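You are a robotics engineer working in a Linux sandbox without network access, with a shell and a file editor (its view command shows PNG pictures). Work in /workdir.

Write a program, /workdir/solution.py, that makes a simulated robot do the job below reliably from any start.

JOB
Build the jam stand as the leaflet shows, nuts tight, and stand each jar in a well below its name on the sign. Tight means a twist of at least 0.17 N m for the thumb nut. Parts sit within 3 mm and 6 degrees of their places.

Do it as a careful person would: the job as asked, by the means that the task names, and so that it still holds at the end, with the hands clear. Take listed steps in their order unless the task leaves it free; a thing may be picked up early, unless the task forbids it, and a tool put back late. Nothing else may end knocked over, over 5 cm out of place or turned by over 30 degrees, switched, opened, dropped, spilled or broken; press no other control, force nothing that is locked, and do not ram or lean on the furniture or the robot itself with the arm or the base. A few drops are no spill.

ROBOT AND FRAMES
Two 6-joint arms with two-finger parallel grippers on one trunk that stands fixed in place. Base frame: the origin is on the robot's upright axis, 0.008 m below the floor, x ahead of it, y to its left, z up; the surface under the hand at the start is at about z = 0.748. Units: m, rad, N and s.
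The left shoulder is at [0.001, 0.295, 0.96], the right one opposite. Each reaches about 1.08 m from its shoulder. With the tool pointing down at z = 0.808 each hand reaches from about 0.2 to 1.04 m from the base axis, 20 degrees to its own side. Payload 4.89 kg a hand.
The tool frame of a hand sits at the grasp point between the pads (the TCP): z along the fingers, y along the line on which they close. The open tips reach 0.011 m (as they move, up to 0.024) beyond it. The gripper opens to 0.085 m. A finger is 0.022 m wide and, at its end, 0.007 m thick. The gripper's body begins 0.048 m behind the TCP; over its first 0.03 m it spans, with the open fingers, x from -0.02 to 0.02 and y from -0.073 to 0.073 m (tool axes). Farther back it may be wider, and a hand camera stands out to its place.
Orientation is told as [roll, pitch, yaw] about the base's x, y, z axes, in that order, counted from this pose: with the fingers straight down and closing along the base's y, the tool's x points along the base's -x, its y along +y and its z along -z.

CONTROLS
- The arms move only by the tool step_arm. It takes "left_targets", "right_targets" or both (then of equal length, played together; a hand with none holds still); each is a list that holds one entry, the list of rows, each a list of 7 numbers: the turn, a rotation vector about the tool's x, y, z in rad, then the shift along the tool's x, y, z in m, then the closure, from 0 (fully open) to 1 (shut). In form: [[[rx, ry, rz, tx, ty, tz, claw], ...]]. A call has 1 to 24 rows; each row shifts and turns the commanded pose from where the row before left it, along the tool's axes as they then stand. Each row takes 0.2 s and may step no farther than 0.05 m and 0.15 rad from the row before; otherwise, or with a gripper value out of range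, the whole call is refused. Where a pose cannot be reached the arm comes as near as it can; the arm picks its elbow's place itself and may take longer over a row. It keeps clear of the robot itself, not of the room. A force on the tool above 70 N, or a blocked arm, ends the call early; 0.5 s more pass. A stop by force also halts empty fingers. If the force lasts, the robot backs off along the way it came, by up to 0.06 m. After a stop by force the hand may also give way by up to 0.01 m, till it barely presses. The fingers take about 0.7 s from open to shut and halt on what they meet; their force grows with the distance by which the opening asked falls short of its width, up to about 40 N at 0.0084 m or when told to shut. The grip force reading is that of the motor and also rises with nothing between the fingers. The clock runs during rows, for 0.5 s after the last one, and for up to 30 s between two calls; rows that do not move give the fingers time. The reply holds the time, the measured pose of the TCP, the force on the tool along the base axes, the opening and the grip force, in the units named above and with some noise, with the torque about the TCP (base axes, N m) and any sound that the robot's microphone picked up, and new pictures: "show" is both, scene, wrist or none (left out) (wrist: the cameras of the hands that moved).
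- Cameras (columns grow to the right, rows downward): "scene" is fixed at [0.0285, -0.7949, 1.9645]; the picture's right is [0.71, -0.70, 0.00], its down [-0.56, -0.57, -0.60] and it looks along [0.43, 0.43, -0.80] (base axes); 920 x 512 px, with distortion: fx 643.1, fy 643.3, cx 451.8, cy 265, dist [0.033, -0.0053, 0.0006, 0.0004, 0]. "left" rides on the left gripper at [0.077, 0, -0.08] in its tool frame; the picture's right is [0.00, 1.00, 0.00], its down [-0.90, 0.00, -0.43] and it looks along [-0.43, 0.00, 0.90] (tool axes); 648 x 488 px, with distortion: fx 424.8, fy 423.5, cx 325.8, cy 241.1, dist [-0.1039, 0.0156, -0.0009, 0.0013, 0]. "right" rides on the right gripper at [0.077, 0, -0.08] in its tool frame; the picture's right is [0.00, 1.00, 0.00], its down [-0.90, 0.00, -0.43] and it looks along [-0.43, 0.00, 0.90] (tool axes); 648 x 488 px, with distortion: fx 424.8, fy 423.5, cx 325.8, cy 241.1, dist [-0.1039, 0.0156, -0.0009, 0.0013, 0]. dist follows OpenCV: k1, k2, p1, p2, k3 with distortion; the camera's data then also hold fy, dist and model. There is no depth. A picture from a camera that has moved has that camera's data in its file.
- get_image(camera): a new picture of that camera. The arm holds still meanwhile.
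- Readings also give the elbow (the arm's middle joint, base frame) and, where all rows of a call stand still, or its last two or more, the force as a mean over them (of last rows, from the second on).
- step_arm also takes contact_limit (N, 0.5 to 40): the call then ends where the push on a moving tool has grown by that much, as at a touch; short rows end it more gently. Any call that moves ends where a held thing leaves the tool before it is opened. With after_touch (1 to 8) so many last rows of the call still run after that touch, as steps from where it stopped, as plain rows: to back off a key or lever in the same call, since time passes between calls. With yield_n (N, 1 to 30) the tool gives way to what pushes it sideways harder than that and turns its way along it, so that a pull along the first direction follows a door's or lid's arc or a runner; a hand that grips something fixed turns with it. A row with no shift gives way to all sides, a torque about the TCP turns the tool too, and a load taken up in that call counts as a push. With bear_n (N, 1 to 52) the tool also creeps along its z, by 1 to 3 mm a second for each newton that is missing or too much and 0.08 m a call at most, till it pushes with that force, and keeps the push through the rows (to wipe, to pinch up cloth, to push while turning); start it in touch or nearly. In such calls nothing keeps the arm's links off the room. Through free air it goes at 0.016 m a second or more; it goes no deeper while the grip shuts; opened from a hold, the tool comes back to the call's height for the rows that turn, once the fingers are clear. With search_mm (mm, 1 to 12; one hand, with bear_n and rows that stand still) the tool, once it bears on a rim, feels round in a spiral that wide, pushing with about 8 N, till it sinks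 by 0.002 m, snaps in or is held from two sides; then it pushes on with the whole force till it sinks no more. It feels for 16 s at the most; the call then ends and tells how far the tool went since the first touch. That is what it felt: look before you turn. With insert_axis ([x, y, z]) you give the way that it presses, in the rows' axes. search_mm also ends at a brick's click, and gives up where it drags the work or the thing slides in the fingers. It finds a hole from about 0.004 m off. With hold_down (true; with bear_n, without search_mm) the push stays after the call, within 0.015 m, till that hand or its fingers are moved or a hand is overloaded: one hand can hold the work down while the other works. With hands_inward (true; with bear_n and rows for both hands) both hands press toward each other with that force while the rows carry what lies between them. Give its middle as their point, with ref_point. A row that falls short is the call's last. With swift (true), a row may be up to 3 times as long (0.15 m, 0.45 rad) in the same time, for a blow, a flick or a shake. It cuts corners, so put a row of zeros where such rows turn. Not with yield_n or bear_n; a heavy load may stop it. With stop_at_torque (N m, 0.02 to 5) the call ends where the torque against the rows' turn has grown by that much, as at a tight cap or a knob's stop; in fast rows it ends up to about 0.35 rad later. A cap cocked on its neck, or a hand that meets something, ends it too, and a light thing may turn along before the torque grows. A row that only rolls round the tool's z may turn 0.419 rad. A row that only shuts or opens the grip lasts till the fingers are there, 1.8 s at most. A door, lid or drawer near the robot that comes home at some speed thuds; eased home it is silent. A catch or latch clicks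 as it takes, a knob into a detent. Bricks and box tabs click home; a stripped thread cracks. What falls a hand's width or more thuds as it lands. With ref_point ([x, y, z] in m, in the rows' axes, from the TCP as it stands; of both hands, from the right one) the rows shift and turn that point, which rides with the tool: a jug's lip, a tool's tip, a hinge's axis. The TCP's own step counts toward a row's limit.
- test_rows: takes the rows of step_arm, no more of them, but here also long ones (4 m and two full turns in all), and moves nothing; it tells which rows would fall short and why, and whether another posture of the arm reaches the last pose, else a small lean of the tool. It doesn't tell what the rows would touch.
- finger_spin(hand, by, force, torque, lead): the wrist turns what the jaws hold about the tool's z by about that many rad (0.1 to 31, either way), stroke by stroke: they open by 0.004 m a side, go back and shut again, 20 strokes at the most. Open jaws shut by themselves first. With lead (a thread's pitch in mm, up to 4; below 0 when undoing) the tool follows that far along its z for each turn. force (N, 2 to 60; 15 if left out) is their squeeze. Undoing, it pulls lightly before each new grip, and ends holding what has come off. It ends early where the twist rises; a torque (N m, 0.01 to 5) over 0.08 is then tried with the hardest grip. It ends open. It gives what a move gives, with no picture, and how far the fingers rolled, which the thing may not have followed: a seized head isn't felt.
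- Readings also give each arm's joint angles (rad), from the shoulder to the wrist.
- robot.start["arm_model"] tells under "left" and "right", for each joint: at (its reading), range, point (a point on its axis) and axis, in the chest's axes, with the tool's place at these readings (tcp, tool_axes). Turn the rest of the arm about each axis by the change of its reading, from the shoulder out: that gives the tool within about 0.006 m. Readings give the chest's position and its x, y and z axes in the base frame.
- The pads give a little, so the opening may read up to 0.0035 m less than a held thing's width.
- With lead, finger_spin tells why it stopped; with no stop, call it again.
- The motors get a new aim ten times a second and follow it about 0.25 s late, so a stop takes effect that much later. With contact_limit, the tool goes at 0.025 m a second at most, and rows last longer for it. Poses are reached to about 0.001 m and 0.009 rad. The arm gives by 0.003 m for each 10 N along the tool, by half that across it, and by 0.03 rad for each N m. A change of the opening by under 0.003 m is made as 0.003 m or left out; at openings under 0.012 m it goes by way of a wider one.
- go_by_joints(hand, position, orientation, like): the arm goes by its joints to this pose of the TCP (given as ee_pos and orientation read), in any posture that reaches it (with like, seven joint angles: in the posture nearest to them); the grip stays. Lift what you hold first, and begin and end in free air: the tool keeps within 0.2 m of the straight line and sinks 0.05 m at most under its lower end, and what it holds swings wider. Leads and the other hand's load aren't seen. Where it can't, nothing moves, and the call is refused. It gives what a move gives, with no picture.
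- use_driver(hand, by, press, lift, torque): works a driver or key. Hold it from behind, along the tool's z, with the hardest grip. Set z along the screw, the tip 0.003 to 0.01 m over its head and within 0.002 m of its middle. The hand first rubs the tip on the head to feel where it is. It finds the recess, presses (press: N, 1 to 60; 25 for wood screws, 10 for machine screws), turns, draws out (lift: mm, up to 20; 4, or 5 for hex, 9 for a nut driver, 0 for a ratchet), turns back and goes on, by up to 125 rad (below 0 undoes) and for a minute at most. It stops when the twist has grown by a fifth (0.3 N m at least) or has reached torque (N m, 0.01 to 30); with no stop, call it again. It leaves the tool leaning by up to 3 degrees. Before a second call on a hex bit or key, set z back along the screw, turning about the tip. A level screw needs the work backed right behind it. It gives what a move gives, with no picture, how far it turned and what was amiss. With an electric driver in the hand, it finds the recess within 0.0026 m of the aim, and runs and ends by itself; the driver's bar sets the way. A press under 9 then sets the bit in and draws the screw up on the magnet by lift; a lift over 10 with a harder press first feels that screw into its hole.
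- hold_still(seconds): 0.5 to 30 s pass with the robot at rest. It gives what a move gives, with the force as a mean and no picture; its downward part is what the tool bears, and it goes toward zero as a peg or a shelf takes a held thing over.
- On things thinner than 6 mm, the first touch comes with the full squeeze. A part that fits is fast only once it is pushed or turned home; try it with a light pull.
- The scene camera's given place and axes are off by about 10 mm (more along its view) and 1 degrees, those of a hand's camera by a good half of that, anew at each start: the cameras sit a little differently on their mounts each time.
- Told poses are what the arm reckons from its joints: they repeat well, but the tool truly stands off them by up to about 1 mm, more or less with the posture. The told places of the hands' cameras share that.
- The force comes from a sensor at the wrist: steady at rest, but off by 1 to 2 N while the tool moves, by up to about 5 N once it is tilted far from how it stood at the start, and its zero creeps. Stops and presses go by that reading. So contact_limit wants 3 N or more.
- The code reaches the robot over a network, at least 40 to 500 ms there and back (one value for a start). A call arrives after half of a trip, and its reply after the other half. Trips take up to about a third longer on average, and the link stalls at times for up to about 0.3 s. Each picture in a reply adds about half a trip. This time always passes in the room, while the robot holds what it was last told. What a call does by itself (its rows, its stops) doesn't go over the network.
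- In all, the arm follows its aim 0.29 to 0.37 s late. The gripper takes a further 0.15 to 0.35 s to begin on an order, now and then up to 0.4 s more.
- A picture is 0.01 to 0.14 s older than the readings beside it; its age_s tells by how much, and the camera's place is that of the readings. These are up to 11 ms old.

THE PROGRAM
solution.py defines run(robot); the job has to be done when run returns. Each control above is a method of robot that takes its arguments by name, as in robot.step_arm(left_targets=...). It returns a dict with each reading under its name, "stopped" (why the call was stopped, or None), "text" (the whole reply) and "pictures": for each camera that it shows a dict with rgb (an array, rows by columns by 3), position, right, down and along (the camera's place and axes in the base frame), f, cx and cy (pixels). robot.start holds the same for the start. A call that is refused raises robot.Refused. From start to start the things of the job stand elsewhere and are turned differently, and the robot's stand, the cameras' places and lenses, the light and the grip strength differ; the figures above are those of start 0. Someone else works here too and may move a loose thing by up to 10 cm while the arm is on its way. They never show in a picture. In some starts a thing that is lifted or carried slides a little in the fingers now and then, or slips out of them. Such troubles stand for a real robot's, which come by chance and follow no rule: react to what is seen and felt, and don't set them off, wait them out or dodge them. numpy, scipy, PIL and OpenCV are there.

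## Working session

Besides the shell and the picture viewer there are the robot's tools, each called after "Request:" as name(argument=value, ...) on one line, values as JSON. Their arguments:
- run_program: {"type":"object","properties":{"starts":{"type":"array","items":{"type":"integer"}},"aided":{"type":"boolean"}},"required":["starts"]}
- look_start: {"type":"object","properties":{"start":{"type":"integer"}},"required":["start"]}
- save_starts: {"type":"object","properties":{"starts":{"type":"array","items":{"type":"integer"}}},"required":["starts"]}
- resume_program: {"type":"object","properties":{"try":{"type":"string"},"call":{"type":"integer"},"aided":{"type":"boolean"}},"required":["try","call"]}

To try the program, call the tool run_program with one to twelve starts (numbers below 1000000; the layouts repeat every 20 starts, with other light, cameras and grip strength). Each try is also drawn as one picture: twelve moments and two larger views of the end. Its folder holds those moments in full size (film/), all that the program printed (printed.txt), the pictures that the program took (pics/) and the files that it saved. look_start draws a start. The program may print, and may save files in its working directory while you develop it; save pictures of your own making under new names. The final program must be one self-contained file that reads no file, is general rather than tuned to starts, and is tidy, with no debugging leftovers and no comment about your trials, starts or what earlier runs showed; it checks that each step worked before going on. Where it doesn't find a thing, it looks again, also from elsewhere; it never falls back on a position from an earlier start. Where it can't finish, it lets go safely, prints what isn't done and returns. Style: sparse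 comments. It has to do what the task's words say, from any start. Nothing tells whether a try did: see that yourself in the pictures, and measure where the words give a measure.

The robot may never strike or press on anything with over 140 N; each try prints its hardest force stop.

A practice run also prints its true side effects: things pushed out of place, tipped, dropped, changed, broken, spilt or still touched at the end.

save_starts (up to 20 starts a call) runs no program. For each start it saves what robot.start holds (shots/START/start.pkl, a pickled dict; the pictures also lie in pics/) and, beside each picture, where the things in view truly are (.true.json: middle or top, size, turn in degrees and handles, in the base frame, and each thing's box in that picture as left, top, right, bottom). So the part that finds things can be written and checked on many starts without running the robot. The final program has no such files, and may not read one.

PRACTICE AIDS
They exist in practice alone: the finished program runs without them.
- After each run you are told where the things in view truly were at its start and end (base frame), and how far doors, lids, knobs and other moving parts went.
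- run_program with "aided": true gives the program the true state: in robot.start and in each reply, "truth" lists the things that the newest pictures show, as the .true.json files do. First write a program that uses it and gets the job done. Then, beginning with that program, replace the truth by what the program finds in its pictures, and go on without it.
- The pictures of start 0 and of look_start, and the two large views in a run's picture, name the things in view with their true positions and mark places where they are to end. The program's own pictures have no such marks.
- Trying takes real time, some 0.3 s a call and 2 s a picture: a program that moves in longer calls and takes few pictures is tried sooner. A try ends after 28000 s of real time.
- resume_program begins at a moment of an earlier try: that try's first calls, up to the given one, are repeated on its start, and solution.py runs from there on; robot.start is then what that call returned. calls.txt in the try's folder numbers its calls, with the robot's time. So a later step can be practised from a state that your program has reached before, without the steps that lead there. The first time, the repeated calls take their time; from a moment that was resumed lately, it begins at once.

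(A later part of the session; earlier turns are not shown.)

View /tmp/m.png

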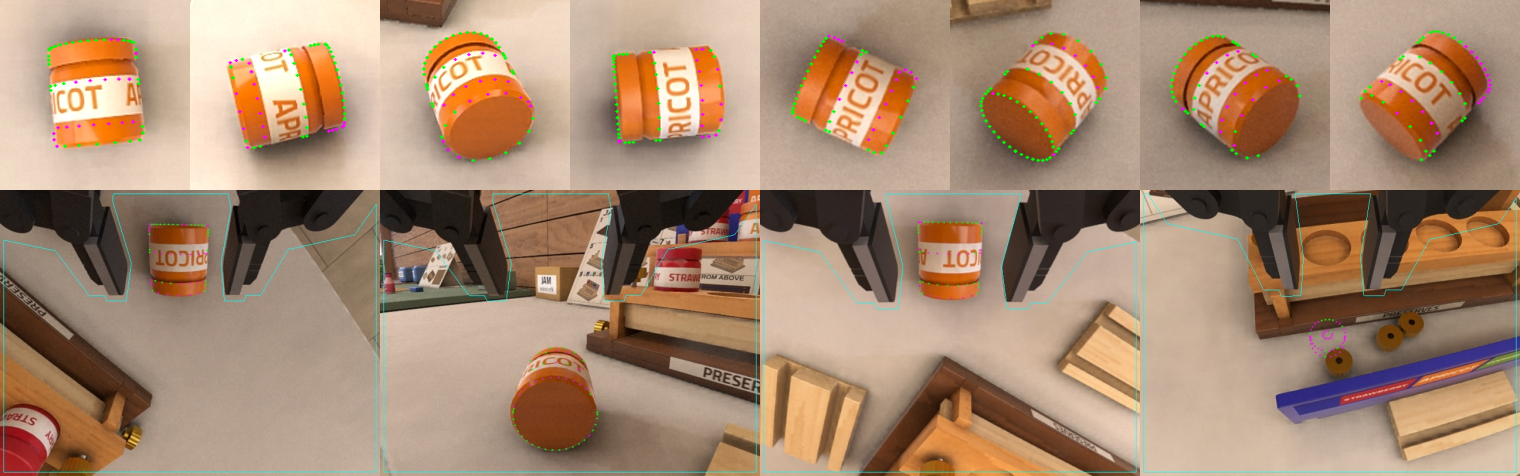

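```bash
cd /workdir && wc -l src/*.py && cat src/a_geom.py src/b_shapes.py src/bb_body.py
```

```text
    88 src/a_geom.py
   191 src/b_shapes.py
    92 src/bb_body.py
   296 src/c_vision.py
   205 src/d_find.py
   188 src/dd_fallen.py
   129 src/e_arm.py
   271 src/f_room.py
   228 src/g_plan.py
   248 src/h_handle.py
   178 src/j_job.py
  2114 total
"""Builds the jam stand in the leaflet's order and stands the jars below their names."""
import itertools
from collections import Counter
from functools import partial

import cv2
import numpy as np
from scipy import ndimage
from scipy.spatial import KDTree
from scipy.spatial.transform import Rotation

MM = 0.001
DEG = np.pi / 180
UP = np.array([0.0, 0.0, 1.0])
HANDS = ("left", "right")


# ---------------------------------------------------------------- poses

def pose(position=(0, 0, 0), turn=(0, 0, 0)):
    """A 4 x 4 pose from a position and a rotation vector or matrix."""
    T = np.eye(4)
    turn = np.asarray(turn, float)
    T[:3, :3] = turn if turn.ndim == 2 else cv2.Rodrigues(turn)[0]
    T[:3, 3] = position
    return T


def inverse(T):
    return pose(-T[:3, :3].T @ T[:3, 3], T[:3, :3].T)


def apply(T, points):
    return np.asarray(points, float) @ T[:3, :3].T + T[:3, 3]


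def shifted(T, by):
    return pose(T[:3, 3] + by, T[:3, :3])


def yawed(angle):
    return pose(turn=(0, 0, angle))


def pitched(angle):
    return pose(turn=(0, angle, 0))


def rolled(angle):
    return pose(turn=(angle, 0, 0))


def turn_of(T):
    return Rotation.from_matrix(T[:3, :3]).as_rotvec()


def yaw_of(T):
    return np.arctan2(T[1, 0], T[0, 0])


def wrap(angle):
    return (angle + np.pi) % (2 * np.pi) - np.pi


def norm(v):
    return np.linalg.norm(v, axis=-1)


def unit(v):
    return v / np.maximum(norm(v), 1e-12)[..., None]


def swing(a, b):
    """The smallest rotation vector that takes direction a to direction b."""
    axis = np.cross(a, b)
    return unit(axis) * np.arctan2(norm(axis), a @ b)


HALF_TURN = yawed(np.pi)
TOOL_DOWN = pose(turn=np.diag([-1.0, 1.0, -1.0]))
CAMERA_MOUNT = pose((0.077, 0, -0.08), np.array([[0, 1, 0], [-0.9028, 0, -0.43], [-0.43, 0, 0.9028]]).T)


def viewpoint(target, distance, heading, slant):
    """The tool pose whose camera sees the target along a heading, slanted from the vertical."""
    T = yawed(heading) @ pitched(25.5 * DEG - slant) @ TOOL_DOWN
    camera = T @ CAMERA_MOUNT
    return shifted(T, np.asarray(target) - distance * camera[:3, 2] - camera[:3, 3])


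# ---------------------------------------------------------------- shapes of the parts (mm)

SPAN = 130.0                    # from the stand's middle to each cheek
SLOT = (90.6, 6.7, 12.0)        # half length, half width, depth
STEPS = (50.0, 100.0)           # heights of a cheek's two treads
STUDS = (-55.0, 21.0)
STUD = (3.0, 22.0)              # radius, length
PITCH = 1.0
RISERS = (-14.0, 62.0)
NOTCH = (76.0, 4.6, 15.0)       # a cheek's notches: from its middle, half width, depth
HALVING = (6.7, 12.0)           # the notches of rail and sign: half width, depth
WELLS = (81.0, 27.0, -27.0, -81.0)
WELL = (22.1, 8.0)              # radius, depth
HOLE = 3.6
NUT = (12.4, 16.0, 3.25)         # radius, height, bore radius
COLLAR = (6.5, 4.8)             # under the nut: radius, height
JAR = (21.5, 48.0)              # radius, height
LABEL = (9.6, 29.4)             # a jar's label: lower and upper edge
JAMS = ("strawberry", "apricot", "gooseberry", "blackberry")


class Shape:
    """A solid made of boxes and upright cylinders, with points along its edges."""

    def __init__(self, colour):
        self.colour = colour
        self.boxes, self.drums, self.rims, self.flanks = [], [], [], []

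    def line(self, a, b, face1, face2, width1, width2, hollow=False):
        a, b = np.asarray(a, float), np.asarray(b, float)
        length = norm(b - a)
        count = int(max(2, min(length / 3, 6 + length / 12)))
        for t in np.linspace(2.5, length - 2.5, count):
            self.rims.append([*(a + t * unit(b - a)), *unit(b - a), *face1, *face2, width1, width2, hollow])

    def plate(self, cuts, lows, highs, thickness):
        """A plate in the x-z plane, made of upright strips side by side."""
        strips = list(zip(cuts, cuts[1:], lows, highs))
        self.boxes += [[(x0, -thickness / 2, lo), (x1, thickness / 2, hi)] for x0, x1, lo, hi in strips]
        outline = [(x, 0, lo) for x0, x1, lo, _ in strips for x in (x0, x1)]
        outline += [(x, 0, hi) for x0, x1, _, hi in strips[::-1] for x in (x1, x0)]
        corners = np.array([p for p in outline if outline.count(p) == 1], float)
        sides = np.roll(corners, -1, 0) - corners
        y = np.array([0.0, 1.0, 0.0])
        faces = np.cross(y, unit(sides))
        for i, p in enumerate(corners):
            for out in (y, -y):
                start = p + out * thickness / 2
                self.line(start, start + sides[i], out, faces[i], min(highs) - min(lows), thickness)
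            self.line(p - y * thickness / 2, p + y * thickness / 2, faces[i - 1], faces[i],
                      norm(sides[i - 1]), norm(sides[i]), hollow=sides[i] @ faces[i - 1] > 0)
        return self

    def circle(self, x, y, z, radius, top_width, wall_height, count, inward=False, under=False):
        for angle in (np.arange(count) + 0.5) * 2 * np.pi / count:
            out = np.array([np.cos(angle), np.sin(angle), 0])
            self.rims.append([*((x, y, z) + radius * out), *np.cross(UP, out), *(-UP if under else UP),
                              *(-out if inward else out), top_width, wall_height, False])
        return self

    def band(self, radius, heights):
        for z, angle in itertools.product(heights, np.arange(20) * np.pi / 10):
            out = np.array([np.cos(angle), np.sin(angle), 0])
            self.rims.append([*(radius * out + z * UP), *np.cross(UP, out), *out, *out, 6, 6, False])

    def drum(self, x, y, radius, low, high, outline=()):
        self.drums.append((x, y, radius, low, high))
        self.flanks += [(x, y, z, radius) for z in outline]
        return self

    def finish(self):
        self.boxes = np.array(self.boxes, float).reshape(-1, 2, 3) * MM
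        self.drums = np.array(self.drums, float).reshape(-1, 5) * MM
        self.flanks = np.array(self.flanks, float).reshape(-1, 4) * MM
        self.rims = np.array(self.rims, float)
        self.rims[:, [0, 1, 2, 12, 13]] *= MM
        self.high = self.rims[:, :3].max(0)
        self.low = self.high * (-1, -1, 0)
        self.middle = (self.low + self.high) / 2
        self.radius = norm(self.high - self.middle)
        self.width = 2 * self.high[1]
        self.round = len(self.boxes) == 0
        spots = np.random.default_rng(0).uniform(self.low, self.high, (4000, 3))
        spots = spots[self.distance(spots) < -0.002]
        self.core = self.coloured = spots[:120]
        if self.colour in JAMS:
            self.core = spots[spots[:, 2] > (JAR[1] - 9) * MM][:120]
            self.coloured = spots[np.digitize(spots[:, 2] / MM, LABEL) != 1][:120]
        ring = np.exp(2j * np.pi * np.arange(12) / 12)
        self.hulls = [np.array(list(itertools.product(*box.T))) for box in self.boxes]
        self.hulls += [np.array([(x + p.real, y + p.imag, z) for p in radius * ring for z in ends])
                       for x, y, radius, *ends in self.drums]
        return self

    def distance(self, points):
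        """Signed distance of points, given in the shape's frame, from its surface."""
        result = np.full(points.shape[:-1], np.inf)
        for low, high in self.boxes:
            q = np.maximum(low - points, points - high)
            result = np.minimum(result, norm(np.maximum(q, 0)) + np.minimum(q.max(-1), 0))
        for x, y, radius, low, high in self.drums:
            q = np.stack([norm(points[..., :2] - (x, y)) - radius,
                          np.maximum(low - points[..., 2], points[..., 2] - high)], -1)
            result = np.minimum(result, norm(np.maximum(q, 0)) + np.minimum(q.max(-1), 0))
        return result

    def hides(self, eye, points, margin):
        """Which of the points lie behind the shape, grown by a margin, as seen from the eye."""
        rays = points - eye + 1e-12
        hidden = boxes_hide(self.boxes, eye, rays, margin)
        for x, y, radius, low, high in self.drums:
            off = eye[:2] - (x, y)
            a, b = (rays[:, :2] ** 2).sum(1), rays[:, :2] @ off
            square = b * b - a * (off @ off - (radius + margin) ** 2)
            root = np.sqrt(np.maximum(square, 0))
            ends = (np.array([[low - margin], [high + margin]]) - eye[2]) / rays[:, 2]
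            enter = np.maximum((-b - root) / a, ends.min(0))
            leave = np.minimum((-b + root) / a, ends.max(0))
            hidden |= (square > 0) & (enter < np.minimum(leave, 1)) & (leave > 0)
        return hidden


def boxes_hide(boxes, eye, rays, margin):
    hidden = np.zeros(len(rays), bool)
    for low, high in boxes:
        a, b = (low - margin - eye) / rays, (high + margin - eye) / rays
        enter, leave = np.minimum(a, b).max(1), np.maximum(a, b).min(1)
        hidden |= (enter < np.minimum(leave, 1)) & (leave > 0)
    return hidden


def make_shapes():
    """Each frame lies in the middle of the underside. The plinth's and a cheek's x run from front to back;
    the x of rail, shelf and sign runs along them, and the sign's names face its +y."""
    plinth = Shape("walnut").plate((-100, 100), (0,), (20,), 320)
    length, width, depth = SLOT
    for y, s in itertools.product((-SPAN, SPAN), (-1, 1)):
        plinth.line((-length, y + s * width, 20), (length, y + s * width, 20), UP, (0, -s, 0), 20, 1000)
        plinth.line((s * length, y - width, 20), (s * length, y + width, 20), UP, (-s, 0, 0), 10, 1000)

    at, half, depth = NOTCH
    cheek = Shape("beech").plate(
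        (-90, -at - half, -at + half, *RISERS, at - half, at + half, 90), (0,) * 7,
        (STEPS[0], STEPS[0] - depth, STEPS[0], STEPS[1], 135, 135 - depth, 135), 12)
    for x, z in zip(STUDS, STEPS):
        cheek.drum(x, 0, STUD[0], z, z + STUD[1])

    half, depth = HALVING
    cuts = (-144, -SPAN - half, -SPAN + half, SPAN - half, SPAN + half, 144)
    rail = Shape("pine").plate(cuts, (0, depth, 0, depth, 0), (26,) * 5, 8)
    sign = Shape("blue").plate(cuts, (0, depth, 0, depth, 0), (85,) * 5, 8)

    shelf = Shape("beech").plate((-150, 150), (0,), (14,), 58)
    for x in WELLS:
        shelf.circle(x, 0, 14, WELL[0], 7, 1000, 24, inward=True)
    for x in (-SPAN, SPAN):
        shelf.circle(x, 0, 14, HOLE, 15, 1000, 12, inward=True)

    radius, height, bore = NUT
    nut = Shape("brass").drum(0, 0, radius, COLLAR[1], height, outline=(6, 8.5, 11, 13.5))
    nut.circle(0, 0, height, radius, 9, height, 28).circle(0, 0, height, bore, 9, 1000, 12, inward=True)
    nut.circle(0, 0, COLLAR[1], radius, 9, height, 20, under=True)
    nut.drum(0, 0, COLLAR[0], 0, COLLAR[1]).circle(0, 0, 0, COLLAR[0], 3, COLLAR[1], 12, under=True)
    nut.circle(0, 0, 0, bore, 3, 1000, 12, inward=True, under=True)

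    shapes = dict(plinth=plinth, cheek=cheek, rail=rail, sign=sign, shelf=shelf, nut=nut)
    radius, height = JAR
    for jam in JAMS:
        jar = Shape(jam).drum(0, 0, radius, 0, height, outline=(4, 7, 28, 30, 41, 43, 45))
        jar.circle(0, 0, height - 0.3, radius - 0.5, 40, 10, 36).band(radius, LABEL)
        shapes[jam] = jar.circle(0, 0, 1, radius - 0.5, 40, 8, 16, under=True)
    shapes["cheek rack"] = Shape("pine").plate((-60, 60), (0,), (21,), 40)
    shapes["sign rack"] = Shape("pine").plate((-60, 60), (0,), (15,), 70)
    return {kind: shape.finish() for kind, shape in shapes.items()}


SHAPES = make_shapes()


class Part:
    def __init__(self, kind, T, strayed=False):
        self.kind, self.shape, self.T, self.strayed = kind, SHAPES[kind], T, strayed

    @property
    def middle(self):
        return apply(self.T, self.shape.middle)

    def distance(self, points):
        return self.shape.distance(apply(inverse(self.T), points))


# ---------------------------------------------------------------- the robot's own body

SIDE = dict(left=1, right=-1)
OPEN = 0.085
FULL_STRETCH = 0.8135
FULL_ROLL = 169 * DEG


def tip_reach(opening):
    """How far the finger tips stand beyond the TCP; the fingers swing on links as they close."""
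    return np.sqrt(0.0571 ** 2 - (opening / 2 - 0.005) ** 2) - 0.0327


def hand_spheres(opening):
    """Centres in the tool frame and radii of spheres that fill the fingers, the hand and its camera."""
    half, tip = opening / 2 / MM, tip_reach(opening) / MM
    shut = 1 - opening / OPEN
    finger = [(x, half + 3.5, tip - 3.2, 3.8) for x in (-7.8, 0, 7.8)]
    finger += [(x, half + 10.5, tip - back, 4.7) for x in (-7, 0, 7) for back in (12, 20, 28, 36)]
    knee, hip = np.array([half + 24, tip - 52]), np.array([60 - 7 * shut, -87 + 24 * shut])
    finger += [(x, *p, 7) for x in (-7, 7) for p in (knee + (-8, 8), *np.linspace(knee, hip, 5))]
    finger += [(x, 0.5 * half + 11, -54, 10) for x in (-10, 10)]
    spheres = [(x, side * y, z, r) for x, y, z, r in finger for side in (-1, 1)]
    spheres += [(0, y, -83, 22) for y in (-25, 0, 25)] + [(0, 0, -z, 42) for z in range(120, 290, 32)]
    spheres += [(83, y, -94, 17) for y in (-10, 10)] + [(62, 0, -122, 20)]
    return np.array(spheres) * MM


class Posture:
    """How an arm stands for each of a stack of tool poses."""

    def __init__(self, hand, poses):
        self.poses, side = np.asarray(poses), SIDE[hand]
        self.shoulder = np.array([0.06, side * 0.42, 0.96])
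        x, z = self.poses[..., :3, 0], self.poses[..., :3, 2]
        wrist = self.poses[..., :3, 3] - 0.242 * z - self.shoulder
        self.pan = np.arctan2(wrist[..., 1], wrist[..., 0])
        self.pan += side * np.arcsin(np.minimum(0.134 / norm(wrist[..., :2]), 1))
        self.ahead = np.stack([np.cos(self.pan), np.sin(self.pan), 0 * self.pan], -1)
        self.outward = side * np.cross(UP, self.ahead)
        self.link = side * unit(np.cross(z, self.outward))
        self.joint = wrist - 0.1 * self.link
        self.stretch = np.hypot((self.joint * self.ahead).sum(-1), self.joint[..., 2])
        self.roll = np.arctan2((x * np.cross(z, self.link)).sum(-1), -(x * self.link).sum(-1))
        self.possible = (self.stretch < FULL_STRETCH) & ((self.joint * self.ahead).sum(-1) > 0.2)
        self.possible &= (abs(self.roll) < FULL_ROLL) & (abs((z * self.outward).sum(-1)) < 0.8)

    def spheres(self, opening):
        """Centres and radii of spheres that fill the hand, the wrist and the forearm."""
        hand = hand_spheres(opening)
        centres = hand[:, :3] @ self.poses[..., :3, :3].swapaxes(-1, -2) + self.poses[..., None, :3, 3]
        bend = np.arccos(np.clip((self.stretch ** 2 + 0.392 ** 2 - 0.425 ** 2) / (2 * 0.392 * self.stretch), -1, 1))
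        slope = (bend - np.arcsin(self.joint[..., 2] / self.stretch))[..., None]
        back = UP * np.sin(slope) - self.ahead * np.cos(slope)
        offsets = [0.05 * self.link, -0.02 * self.link] + [d * self.outward for d in (0.05, 0.1, 0.15)]
        offsets += [0.127 * self.outward + d * back for d in np.arange(0.06, 0.4, 0.06)]
        arm = np.stack(offsets, -2) + (self.shoulder + self.joint)[..., None, :]
        return np.concatenate([centres, arm], -2), np.r_[hand[:, 3], np.full(len(offsets), 0.048)]


def within_reach(hand, T):
    """The pose, drawn toward the shoulder if the arm cannot stretch so far."""
    for _ in range(3):
        posture = Posture(hand, T)
        T = shifted(T, -posture.ahead * max(0, posture.stretch - FULL_STRETCH))
    return T


def between(hand, A, B, shares):
    """Poses on the way from A to B; the wrist rolls the way round that its stop leaves free."""
    ends = []
    for T in (A, B):
        lean, posture = swing(-UP, T[:3, 2]), Posture(hand, T)
        spin, unwound = yaw_of(pose(turn=-lean) @ T @ TOOL_DOWN), posture.pan + posture.roll
        ends.append(np.r_[T[:3, 3], lean, unwound + wrap(spin - unwound)])
    steps = ends[0] + np.outer(shares, ends[1] - ends[0])
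    return [pose(step[:3], step[3:6]) @ yawed(step[6]) @ TOOL_DOWN for step in steps]


def gaps_to(parts, centres, radii, far=0.06):
    """For each sphere the gap to the nearest of the parts, up to far."""
    flat, sizes = centres.reshape(-1, 3), np.broadcast_to(radii, centres.shape[:-1]).ravel()
    gaps = np.full(len(flat), far)
    for part in parts:
        local = apply(inverse(part.T), flat)
        near = np.ones(len(flat), bool)
        for axis in range(3):
            near &= abs(local[:, axis]) < part.shape.high[axis] + sizes + far
        gaps[near] = np.minimum(gaps[near], part.shape.distance(local[near]) - sizes[near])
    return gaps.reshape(centres.shape[:-1])
```

```bash
cd /workdir && cat src/c_vision.py
```

```text
# ---------------------------------------------------------------- pictures

COLOURS = dict(  # ranges of hue, saturation and value, with the table taken as white
    table=((-190, 190), (-1, 0.11), (0.55, 1.6)),
    walnut=((10, 30), (0.25, 0.82), (0.08, 0.76)),
    beech=((22, 38), (0.33, 0.76), (0.42, 1.50)),
    pine=((27, 78), (0.115, 0.46), (0.58, 1.50)),
    blue=((-135, -106), (0.28, 1.1), (0.08, 1.2)),
    brass=((33.5, 58), (0.5, 1.1), (0.20, 1.8)),
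    strawberry=((-16, 8), (0.42, 1.1), (0.25, 1.6)),
    apricot=((18, 35), (0.60, 1.1), (0.70, 1.7)),
    gooseberry=((65, 105), (0.33, 1.1), (0.20, 1.4)),
    blackberry=((-104, -65), (0.26, 1.1), (0.08, 1.2)))


class Camera:
    """What is known of a hand camera: its told mount, how it truly sits on it, and its reading of the table."""

    def __init__(self, mount):
        self.mount, self.correction, self.white = mount, np.eye(4), np.full(3, 170.0)

    def balance(self, views):
        pixels = [view.smooth[::6, ::6][view.free[::6, ::6] > 0] for view in views]
        table = np.vstack([p[p[:, 2] >= np.percentile(p[:, 2], 75)] for p in pixels])
        unclipped = table[table.max(1) <= max(248, np.percentile(table.max(1), 10))]
        self.white = np.median(unclipped / unclipped[:, 2:], 0) * np.percentile(table[:, 2], 68)


def told_pose(picture):
    axes = np.array([picture["right"], picture["down"], picture["along"]]).T
    return pose(picture["position"], Rotation.from_matrix(axes).as_matrix())


class View:
    """A hand camera's picture with the pose it was taken from."""

    def __init__(self, picture, camera, opening):
        self.camera, self.opening, self.tints = camera, opening, {}
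        self.rgb = np.asarray(picture["rgb"])
        self.size = np.array(self.rgb.shape[1::-1])
        self.focal = np.array([picture["f"], picture.get("fy", picture["f"])])
        self.centre = np.array([picture["cx"], picture["cy"]])
        self.dist = np.asarray(picture.get("dist", np.zeros(5)), float)
        self.told = told_pose(picture)
        self.T = self.told @ camera.correction
        self.smooth = cv2.GaussianBlur(self.rgb.astype(np.float32), (0, 0), 0.6)
        self.free = self.mask_fingers()

    @property
    def eye(self):
        return self.T[:3, 3]

    def pixels(self, local):
        depth = np.maximum(local[..., 2], 1e-4)
        x, y = np.clip(local[..., 0] / depth, -1.5, 1.5), np.clip(local[..., 1] / depth, -1.5, 1.5)
        k1, k2, p1, p2, k3 = self.dist
        r2 = x * x + y * y
        gain = 1 + r2 * (k1 + r2 * (k2 + r2 * k3))
        bent = np.stack([x * gain + 2 * p1 * x * y + p2 * (r2 + 2 * x * x),
                         y * gain + 2 * p2 * x * y + p1 * (r2 + 2 * y * y)], -1)
        return bent * self.focal + self.centre

    def project(self, points):
        return self.pixels(apply(inverse(self.T), points))

    def hsv(self):
        hsv = cv2.cvtColor(self.smooth / self.camera.white.astype(np.float32), cv2.COLOR_RGB2HSV)
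        hsv[..., 0] = (hsv[..., 0] + 180) % 360 - 180
        return hsv

    def tint(self, colour):
        """How well each pixel matches a colour, from 0 to 255."""
        if colour not in self.tints:
            low, high = np.array(COLOURS[colour], np.float32).T
            hsv = self.hsv()
            inside = np.minimum(hsv - low, high - hsv) / np.float32([4, 0.08, 0.14])
            self.tints[colour] = (255 * np.clip(0.5 + inside.min(2), 0, 1)).astype(np.uint8)
        return self.tints[colour]

    def mask_fingers(self):
        """1 where the picture shows the room, 0 on the hand's own fingers and on the border."""
        free = np.zeros(self.rgb.shape[:2], np.uint8)
        free[3:-3, 3:-3] = 1
        from_tool = inverse(self.camera.mount @ self.camera.correction)
        half, tip = self.opening / 2, tip_reach(self.opening) - 0.0015
        pieces = (((0, 0), (0.0075, 0), (0, 0.038), (0.0075, 0.038)),
                  ((0.007, 0.005), (0.015, 0.005), (0.004, 0.038), (0.018, 0.038)),
                  ((0, 0.038), (0.019, 0.036), (0.04, 0.044), (0.04, 0.07), (-0.4 * half, 0.07)))
        for side, piece in itertools.product((-1, 1), pieces):
            corners = [(x, side * (half + out), tip - back) for out, back in piece for x in (-0.0115, 0.0115)]
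            outline = cv2.convexHull(self.pixels(apply(from_tool, corners)).round().astype(np.int32))
            cv2.fillConvexPoly(free, outline, 0)
        near = cv2.erode(free, np.ones((61, 61), np.uint8), borderValue=1) == 0
        near[:self.size[1] // 2] = False
        grey = (self.smooth.max(2) < 60) & (np.ptp(self.smooth, axis=2) < 12)
        free[near & (cv2.morphologyEx(grey.astype(np.uint8), cv2.MORPH_OPEN, np.ones((7, 7))) > 0)] = 0
        return cv2.erode(free, np.ones((7, 7), np.uint8))

    def mask_spheres(self, centres, radii):
        local = apply(inverse(self.T), centres)
        for at, point, radius in zip(self.pixels(local), local, radii):
            if point[2] > 0.7 * norm(point[:2]):
                cv2.circle(self.free, at.round().astype(int), int(self.focal[0] * (radius + 0.003) / point[2]), 0, -1)


def sample(image, pixels, method=cv2.INTER_LINEAR):
    """The image's values at an array of pixel places; zero outside it."""
    flat = pixels.astype(np.float32).reshape(len(pixels), -1, 2)
    return cv2.remap(image, flat, None, method).reshape(pixels.shape[:-1] + image.shape[2:])


class Edges:
    """The points of a part's edges that one view shows, and the picture's contrast across each.
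    By colour, only the outline counts, and only the step from the part's own colour to another."""

    STEP = 0.5

    def __init__(self, part, view, scene, reach, by_colour):
        self.part, self.view = part, view
        shape = part.shape
        eye = apply(inverse(part.T), view.eye)
        rims = shape.rims
        toward = eye - rims[:, :3]
        scale = view.focal[0] / (toward ** 2).sum(1)
        wide1 = (toward * rims[:, 6:9]).sum(1) * rims[:, 12] * scale
        wide2 = (toward * rims[:, 9:12]).sum(1) * rims[:, 13] * scale
        outline = ((wide1 > 0) != (wide2 > 0)) & (rims[:, 14] == 0)
        keep = outline & (rims[:, 13] < 1) if by_colour else outline | (np.minimum(wide1, wide2) > 4)
        points, along, outline = rims[keep, :3], rims[keep, 3:6], outline[keep]
        outward = rims[keep, 6:9] + rims[keep, 9:12]
        self.index = np.flatnonzero(keep)
        for side in (-1, 1):
            out = side * unit(np.cross(UP, eye - shape.flanks[:, :3]))
            points = np.vstack([points, shape.flanks[:, :3] + shape.flanks[:, 3:] * out])
            along, outward = np.vstack([along, 0 * out + UP]), np.vstack([outward, out])
            outline = np.r_[outline, np.ones(len(out), bool)]
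            self.index = np.r_[self.index, -1 - np.arange(len(out))]
        world = apply(part.T, points)
        at = view.project(world)
        keep = ((at > 4) & (at < view.size - 5)).all(1)
        if keep.any():
            keep &= sample(view.free, at, cv2.INTER_NEAREST) > 0
            keep &= ~shape.hides(eye, points, -0.0008 if shape.round else -0.0002)
            keep &= ~hidden(world + 0.004 * unit(view.eye - world), part, view, scene)
        self.count = int(keep.sum())
        if not self.count:
            return
        self.index = self.index[keep]
        self.points, self.outline, self.at, world = points[keep], outline[keep], at[keep], world[keep]
        turn = part.T[:3, :3].T * 1e-4
        tangent = unit(view.project(world + along[keep] @ turn) - self.at)
        self.normal = tangent[:, ::-1] * (1, -1)
        lean = view.project(world + outward[keep] @ turn) - self.at
        self.normal *= np.where((lean * self.normal).sum(1) < 0, -1, 1)[:, None]
        self.slope = np.stack([((view.project(world + 1e-4 * axis) - self.at) * self.normal).sum(1) / 1e-4
                               for axis in np.eye(3)], 1)
        half = int(np.ceil(min(60, 3 + reach * np.median(norm(self.slope))) / self.STEP)) + 2
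        offsets = np.arange(-half, half + 1) * self.STEP
        line = self.at[:, None] + offsets[:, None] * self.normal[:, None]
        image = view.tint(shape.colour) if by_colour else view.smooth
        profile = np.mean([sample(image, line + t * tangent[:, None]) for t in (-1.5, 0, 1.5)], 0)
        if by_colour:
            rise = np.maximum(-ndimage.gaussian_filter1d(profile, 4, axis=1, order=1)[:, 2:-2] / 12, 0.001)
        else:
            rise = norm(profile[:, 4:] - profile[:, :-4]) / np.sqrt(profile.mean((1, 2)) + 20)[:, None]
        free = sample(view.free, line, cv2.INTER_NEAREST)
        self.contrast = rise * free[:, 4:] * free[:, :-4]
        self.offsets, self.line = offsets[2:-2], line[:, 2:-2]

    def shift(self):
        """How far each point has moved across its edge, in pixels, since the contrast was read."""
        return ((self.view.project(apply(self.part.T, self.points)) - self.at) * self.normal).sum(1)

    def match(self, spread):
        """For each point the way to the picture's edge, in pixels, and how clear that edge is (0 to 1)."""
        c, shift = self.contrast, self.shift()
        peak = (c[:, 1:-1] >= c[:, :-2]) & (c[:, 1:-1] > c[:, 2:]) & (c[:, :-2] > 0) & (c[:, 2:] > 0)
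        clear = c[:, 1:-1] ** 2 / (c[:, 1:-1] ** 2 + 1.0) * peak
        near = np.exp(-0.5 * ((self.offsets[1:-1] - shift[:, None]) / spread) ** 2)
        i, k = np.arange(self.count), (clear * near).argmax(1)
        before, top, after = c[i, k], c[i, k + 1], c[i, k + 2]
        fine = 0.5 * (after - before) / np.maximum(2 * top - before - after, 1e-6)
        return self.offsets[k + 1] + np.clip(fine, -0.5, 0.5) * self.STEP - shift, clear[i, k]


def hidden(points, part, view, scene):
    """Which of a part's points the other parts hide from a view."""
    result = np.zeros(len(points), bool)
    for other in scene:
        if other is not part and may_hide(other, part, view.eye):
            back = inverse(other.T)
            result |= other.shape.hides(apply(back, view.eye), apply(back, points), 0.0007)
    return result


def may_hide(other, part, eye):
    a, b = other.middle - eye, part.middle - eye
    if norm(a) - other.shape.radius > norm(b) + part.shape.radius:
        return False
    cones = sum(np.arcsin(min(1, p.shape.radius / norm(d))) for p, d in ((other, a), (part, b)))
    return np.arccos(np.clip(unit(a) @ unit(b), -1, 1)) < cones


class Freedom:
    """Parts or views that a fit may move as one, with the expected size of the move (mm, degrees).
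    Without a frame, each member moves in its own."""

    def __init__(self, members, shift, turn, frame=None):
        self.members, self.frame = list(members), frame
        self.sigma = np.r_[np.broadcast_to(shift, 3) * MM, np.broadcast_to(turn, 3) * DEG]
        self.spent = np.zeros(6)

    def effect(self, edges):
        """Pixels by which the edge points move for one sigma of each of the six moves."""
        sign = (edges.part in self.members) - (edges.view in self.members)
        if not sign:
            return None
        F = self.frame if self.frame is not None else edges.part.T if sign > 0 else edges.view.T
        lever = apply(edges.part.T, edges.points) - F[:3, 3]
        return sign * np.c_[edges.slope @ F[:3, :3], np.cross(lever, edges.slope) @ F[:3, :3]] * self.sigma

    def move(self, sigmas):
        self.spent += sigmas
        D = pose(*(sigmas * self.sigma).reshape(2, 3))
        for member in self.members:
            member.T = member.T @ D if self.frame is None else self.frame @ D @ inverse(self.frame) @ member.T


def read_edges(parts, views, scene, reach, by_colour=False):
    found = (Edges(part, view, scene, reach, by_colour) for part in parts for view in views)
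    return [edges for edges in found if edges.count >= 4]


def fit(parts, views, freedoms, scene, rounds=(1.5, 0.5), by_colour=False):
    """Moves the freedoms till the parts' edges lie on those in the views. Rounds give the errors expected, in mm."""
    size = 6 * len(freedoms)
    for error in rounds:
        groups = read_edges(parts, views, scene, 2.5 * error * MM, by_colour)
        for share in (1, 0.6, 0.3):
            H, g = np.eye(size), -np.concatenate([f.spent for f in freedoms])
            for edges in groups:
                spread = 1.0 + share * error * MM * np.median(norm(edges.slope))
                miss, clear = edges.match(spread)
                weight = clear / (1 + (miss / (0.5 * spread)) ** 2) ** 2 / spread
                effects = [(i, f.effect(edges)) for i, f in enumerate(freedoms)]
                effects = [(i, J) for i, J in effects if J is not None]
                if effects:
                    J = np.hstack([J for _, J in effects])
                    index = np.concatenate([np.arange(6 * i, 6 * i + 6) for i, _ in effects])
                    H[np.ix_(index, index)] += J.T @ (J * weight[:, None])
                    g[index] += J.T @ (weight * miss)
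            for freedom, step in zip(freedoms, np.linalg.solve(H, g).reshape(-1, 6)):
                freedom.move(step)


def search(parts, views, freedom, scene, reach):
    """A wide search for the move of one freedom that lays most edge points on edges; reach in mm."""
    groups = read_edges(parts, views, scene, reach * MM)
    if not groups:
        return
    rng = np.random.default_rng(0)
    effects = [freedom.effect(edges) / Edges.STEP for edges in groups]
    J = np.vstack(effects) * Edges.STEP
    moves = np.vstack([np.zeros(6), rng.normal(size=(1500, 6))])
    for blur in (3.0, 2.0, 1.5, 1.0, 0.7):
        score = -0.002 * len(J) * (moves ** 2).sum(1)
        for edges, effect in zip(groups, effects):
            table = ndimage.gaussian_filter1d(likelihood(edges), blur / Edges.STEP, axis=1, mode="constant")
            table = np.pad(table * np.hypot(1, blur / 1.5), ((0, 0), (1, 1)))
            index = np.clip((moves @ effect.T + table.shape[1] / 2).astype(int), 0, table.shape[1] - 1)
            score += table[np.arange(edges.count), index].sum(1)
        best = moves[np.argsort(-score)[:30]]
        scatter = np.linalg.cholesky(np.linalg.inv(J.T @ J / len(J) / (0.8 * blur) ** 2 + 3 * np.eye(6)))
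        moves = np.vstack([best, np.repeat(best, 25, 0) + rng.normal(size=(750, 6)) @ scatter.T])
    freedom.move(best[0])


def likelihood(edges):
    return edges.contrast ** 2 / (edges.contrast ** 2 + 2.0)


def edge_hits(parts, views, scene):
    """For each edge point in sight, whether it lies on an edge in its view, and whether it is on the outline."""
    results = [np.zeros((2, 0), bool)]
    for edges in read_edges(parts, views, scene, 0):
        miss, clear = edges.match(1.5)
        results.append([(np.abs(miss) < 1.5) & (clear > 0.25), edges.outline])
    return np.hstack(results)


def agreement(parts, views, scene):
    """The share of the parts' outline that lies on edges in the views."""
    hits, outline = edge_hits(parts, views, scene)
    return hits[outline].sum() / max(outline.sum(), 16)
```

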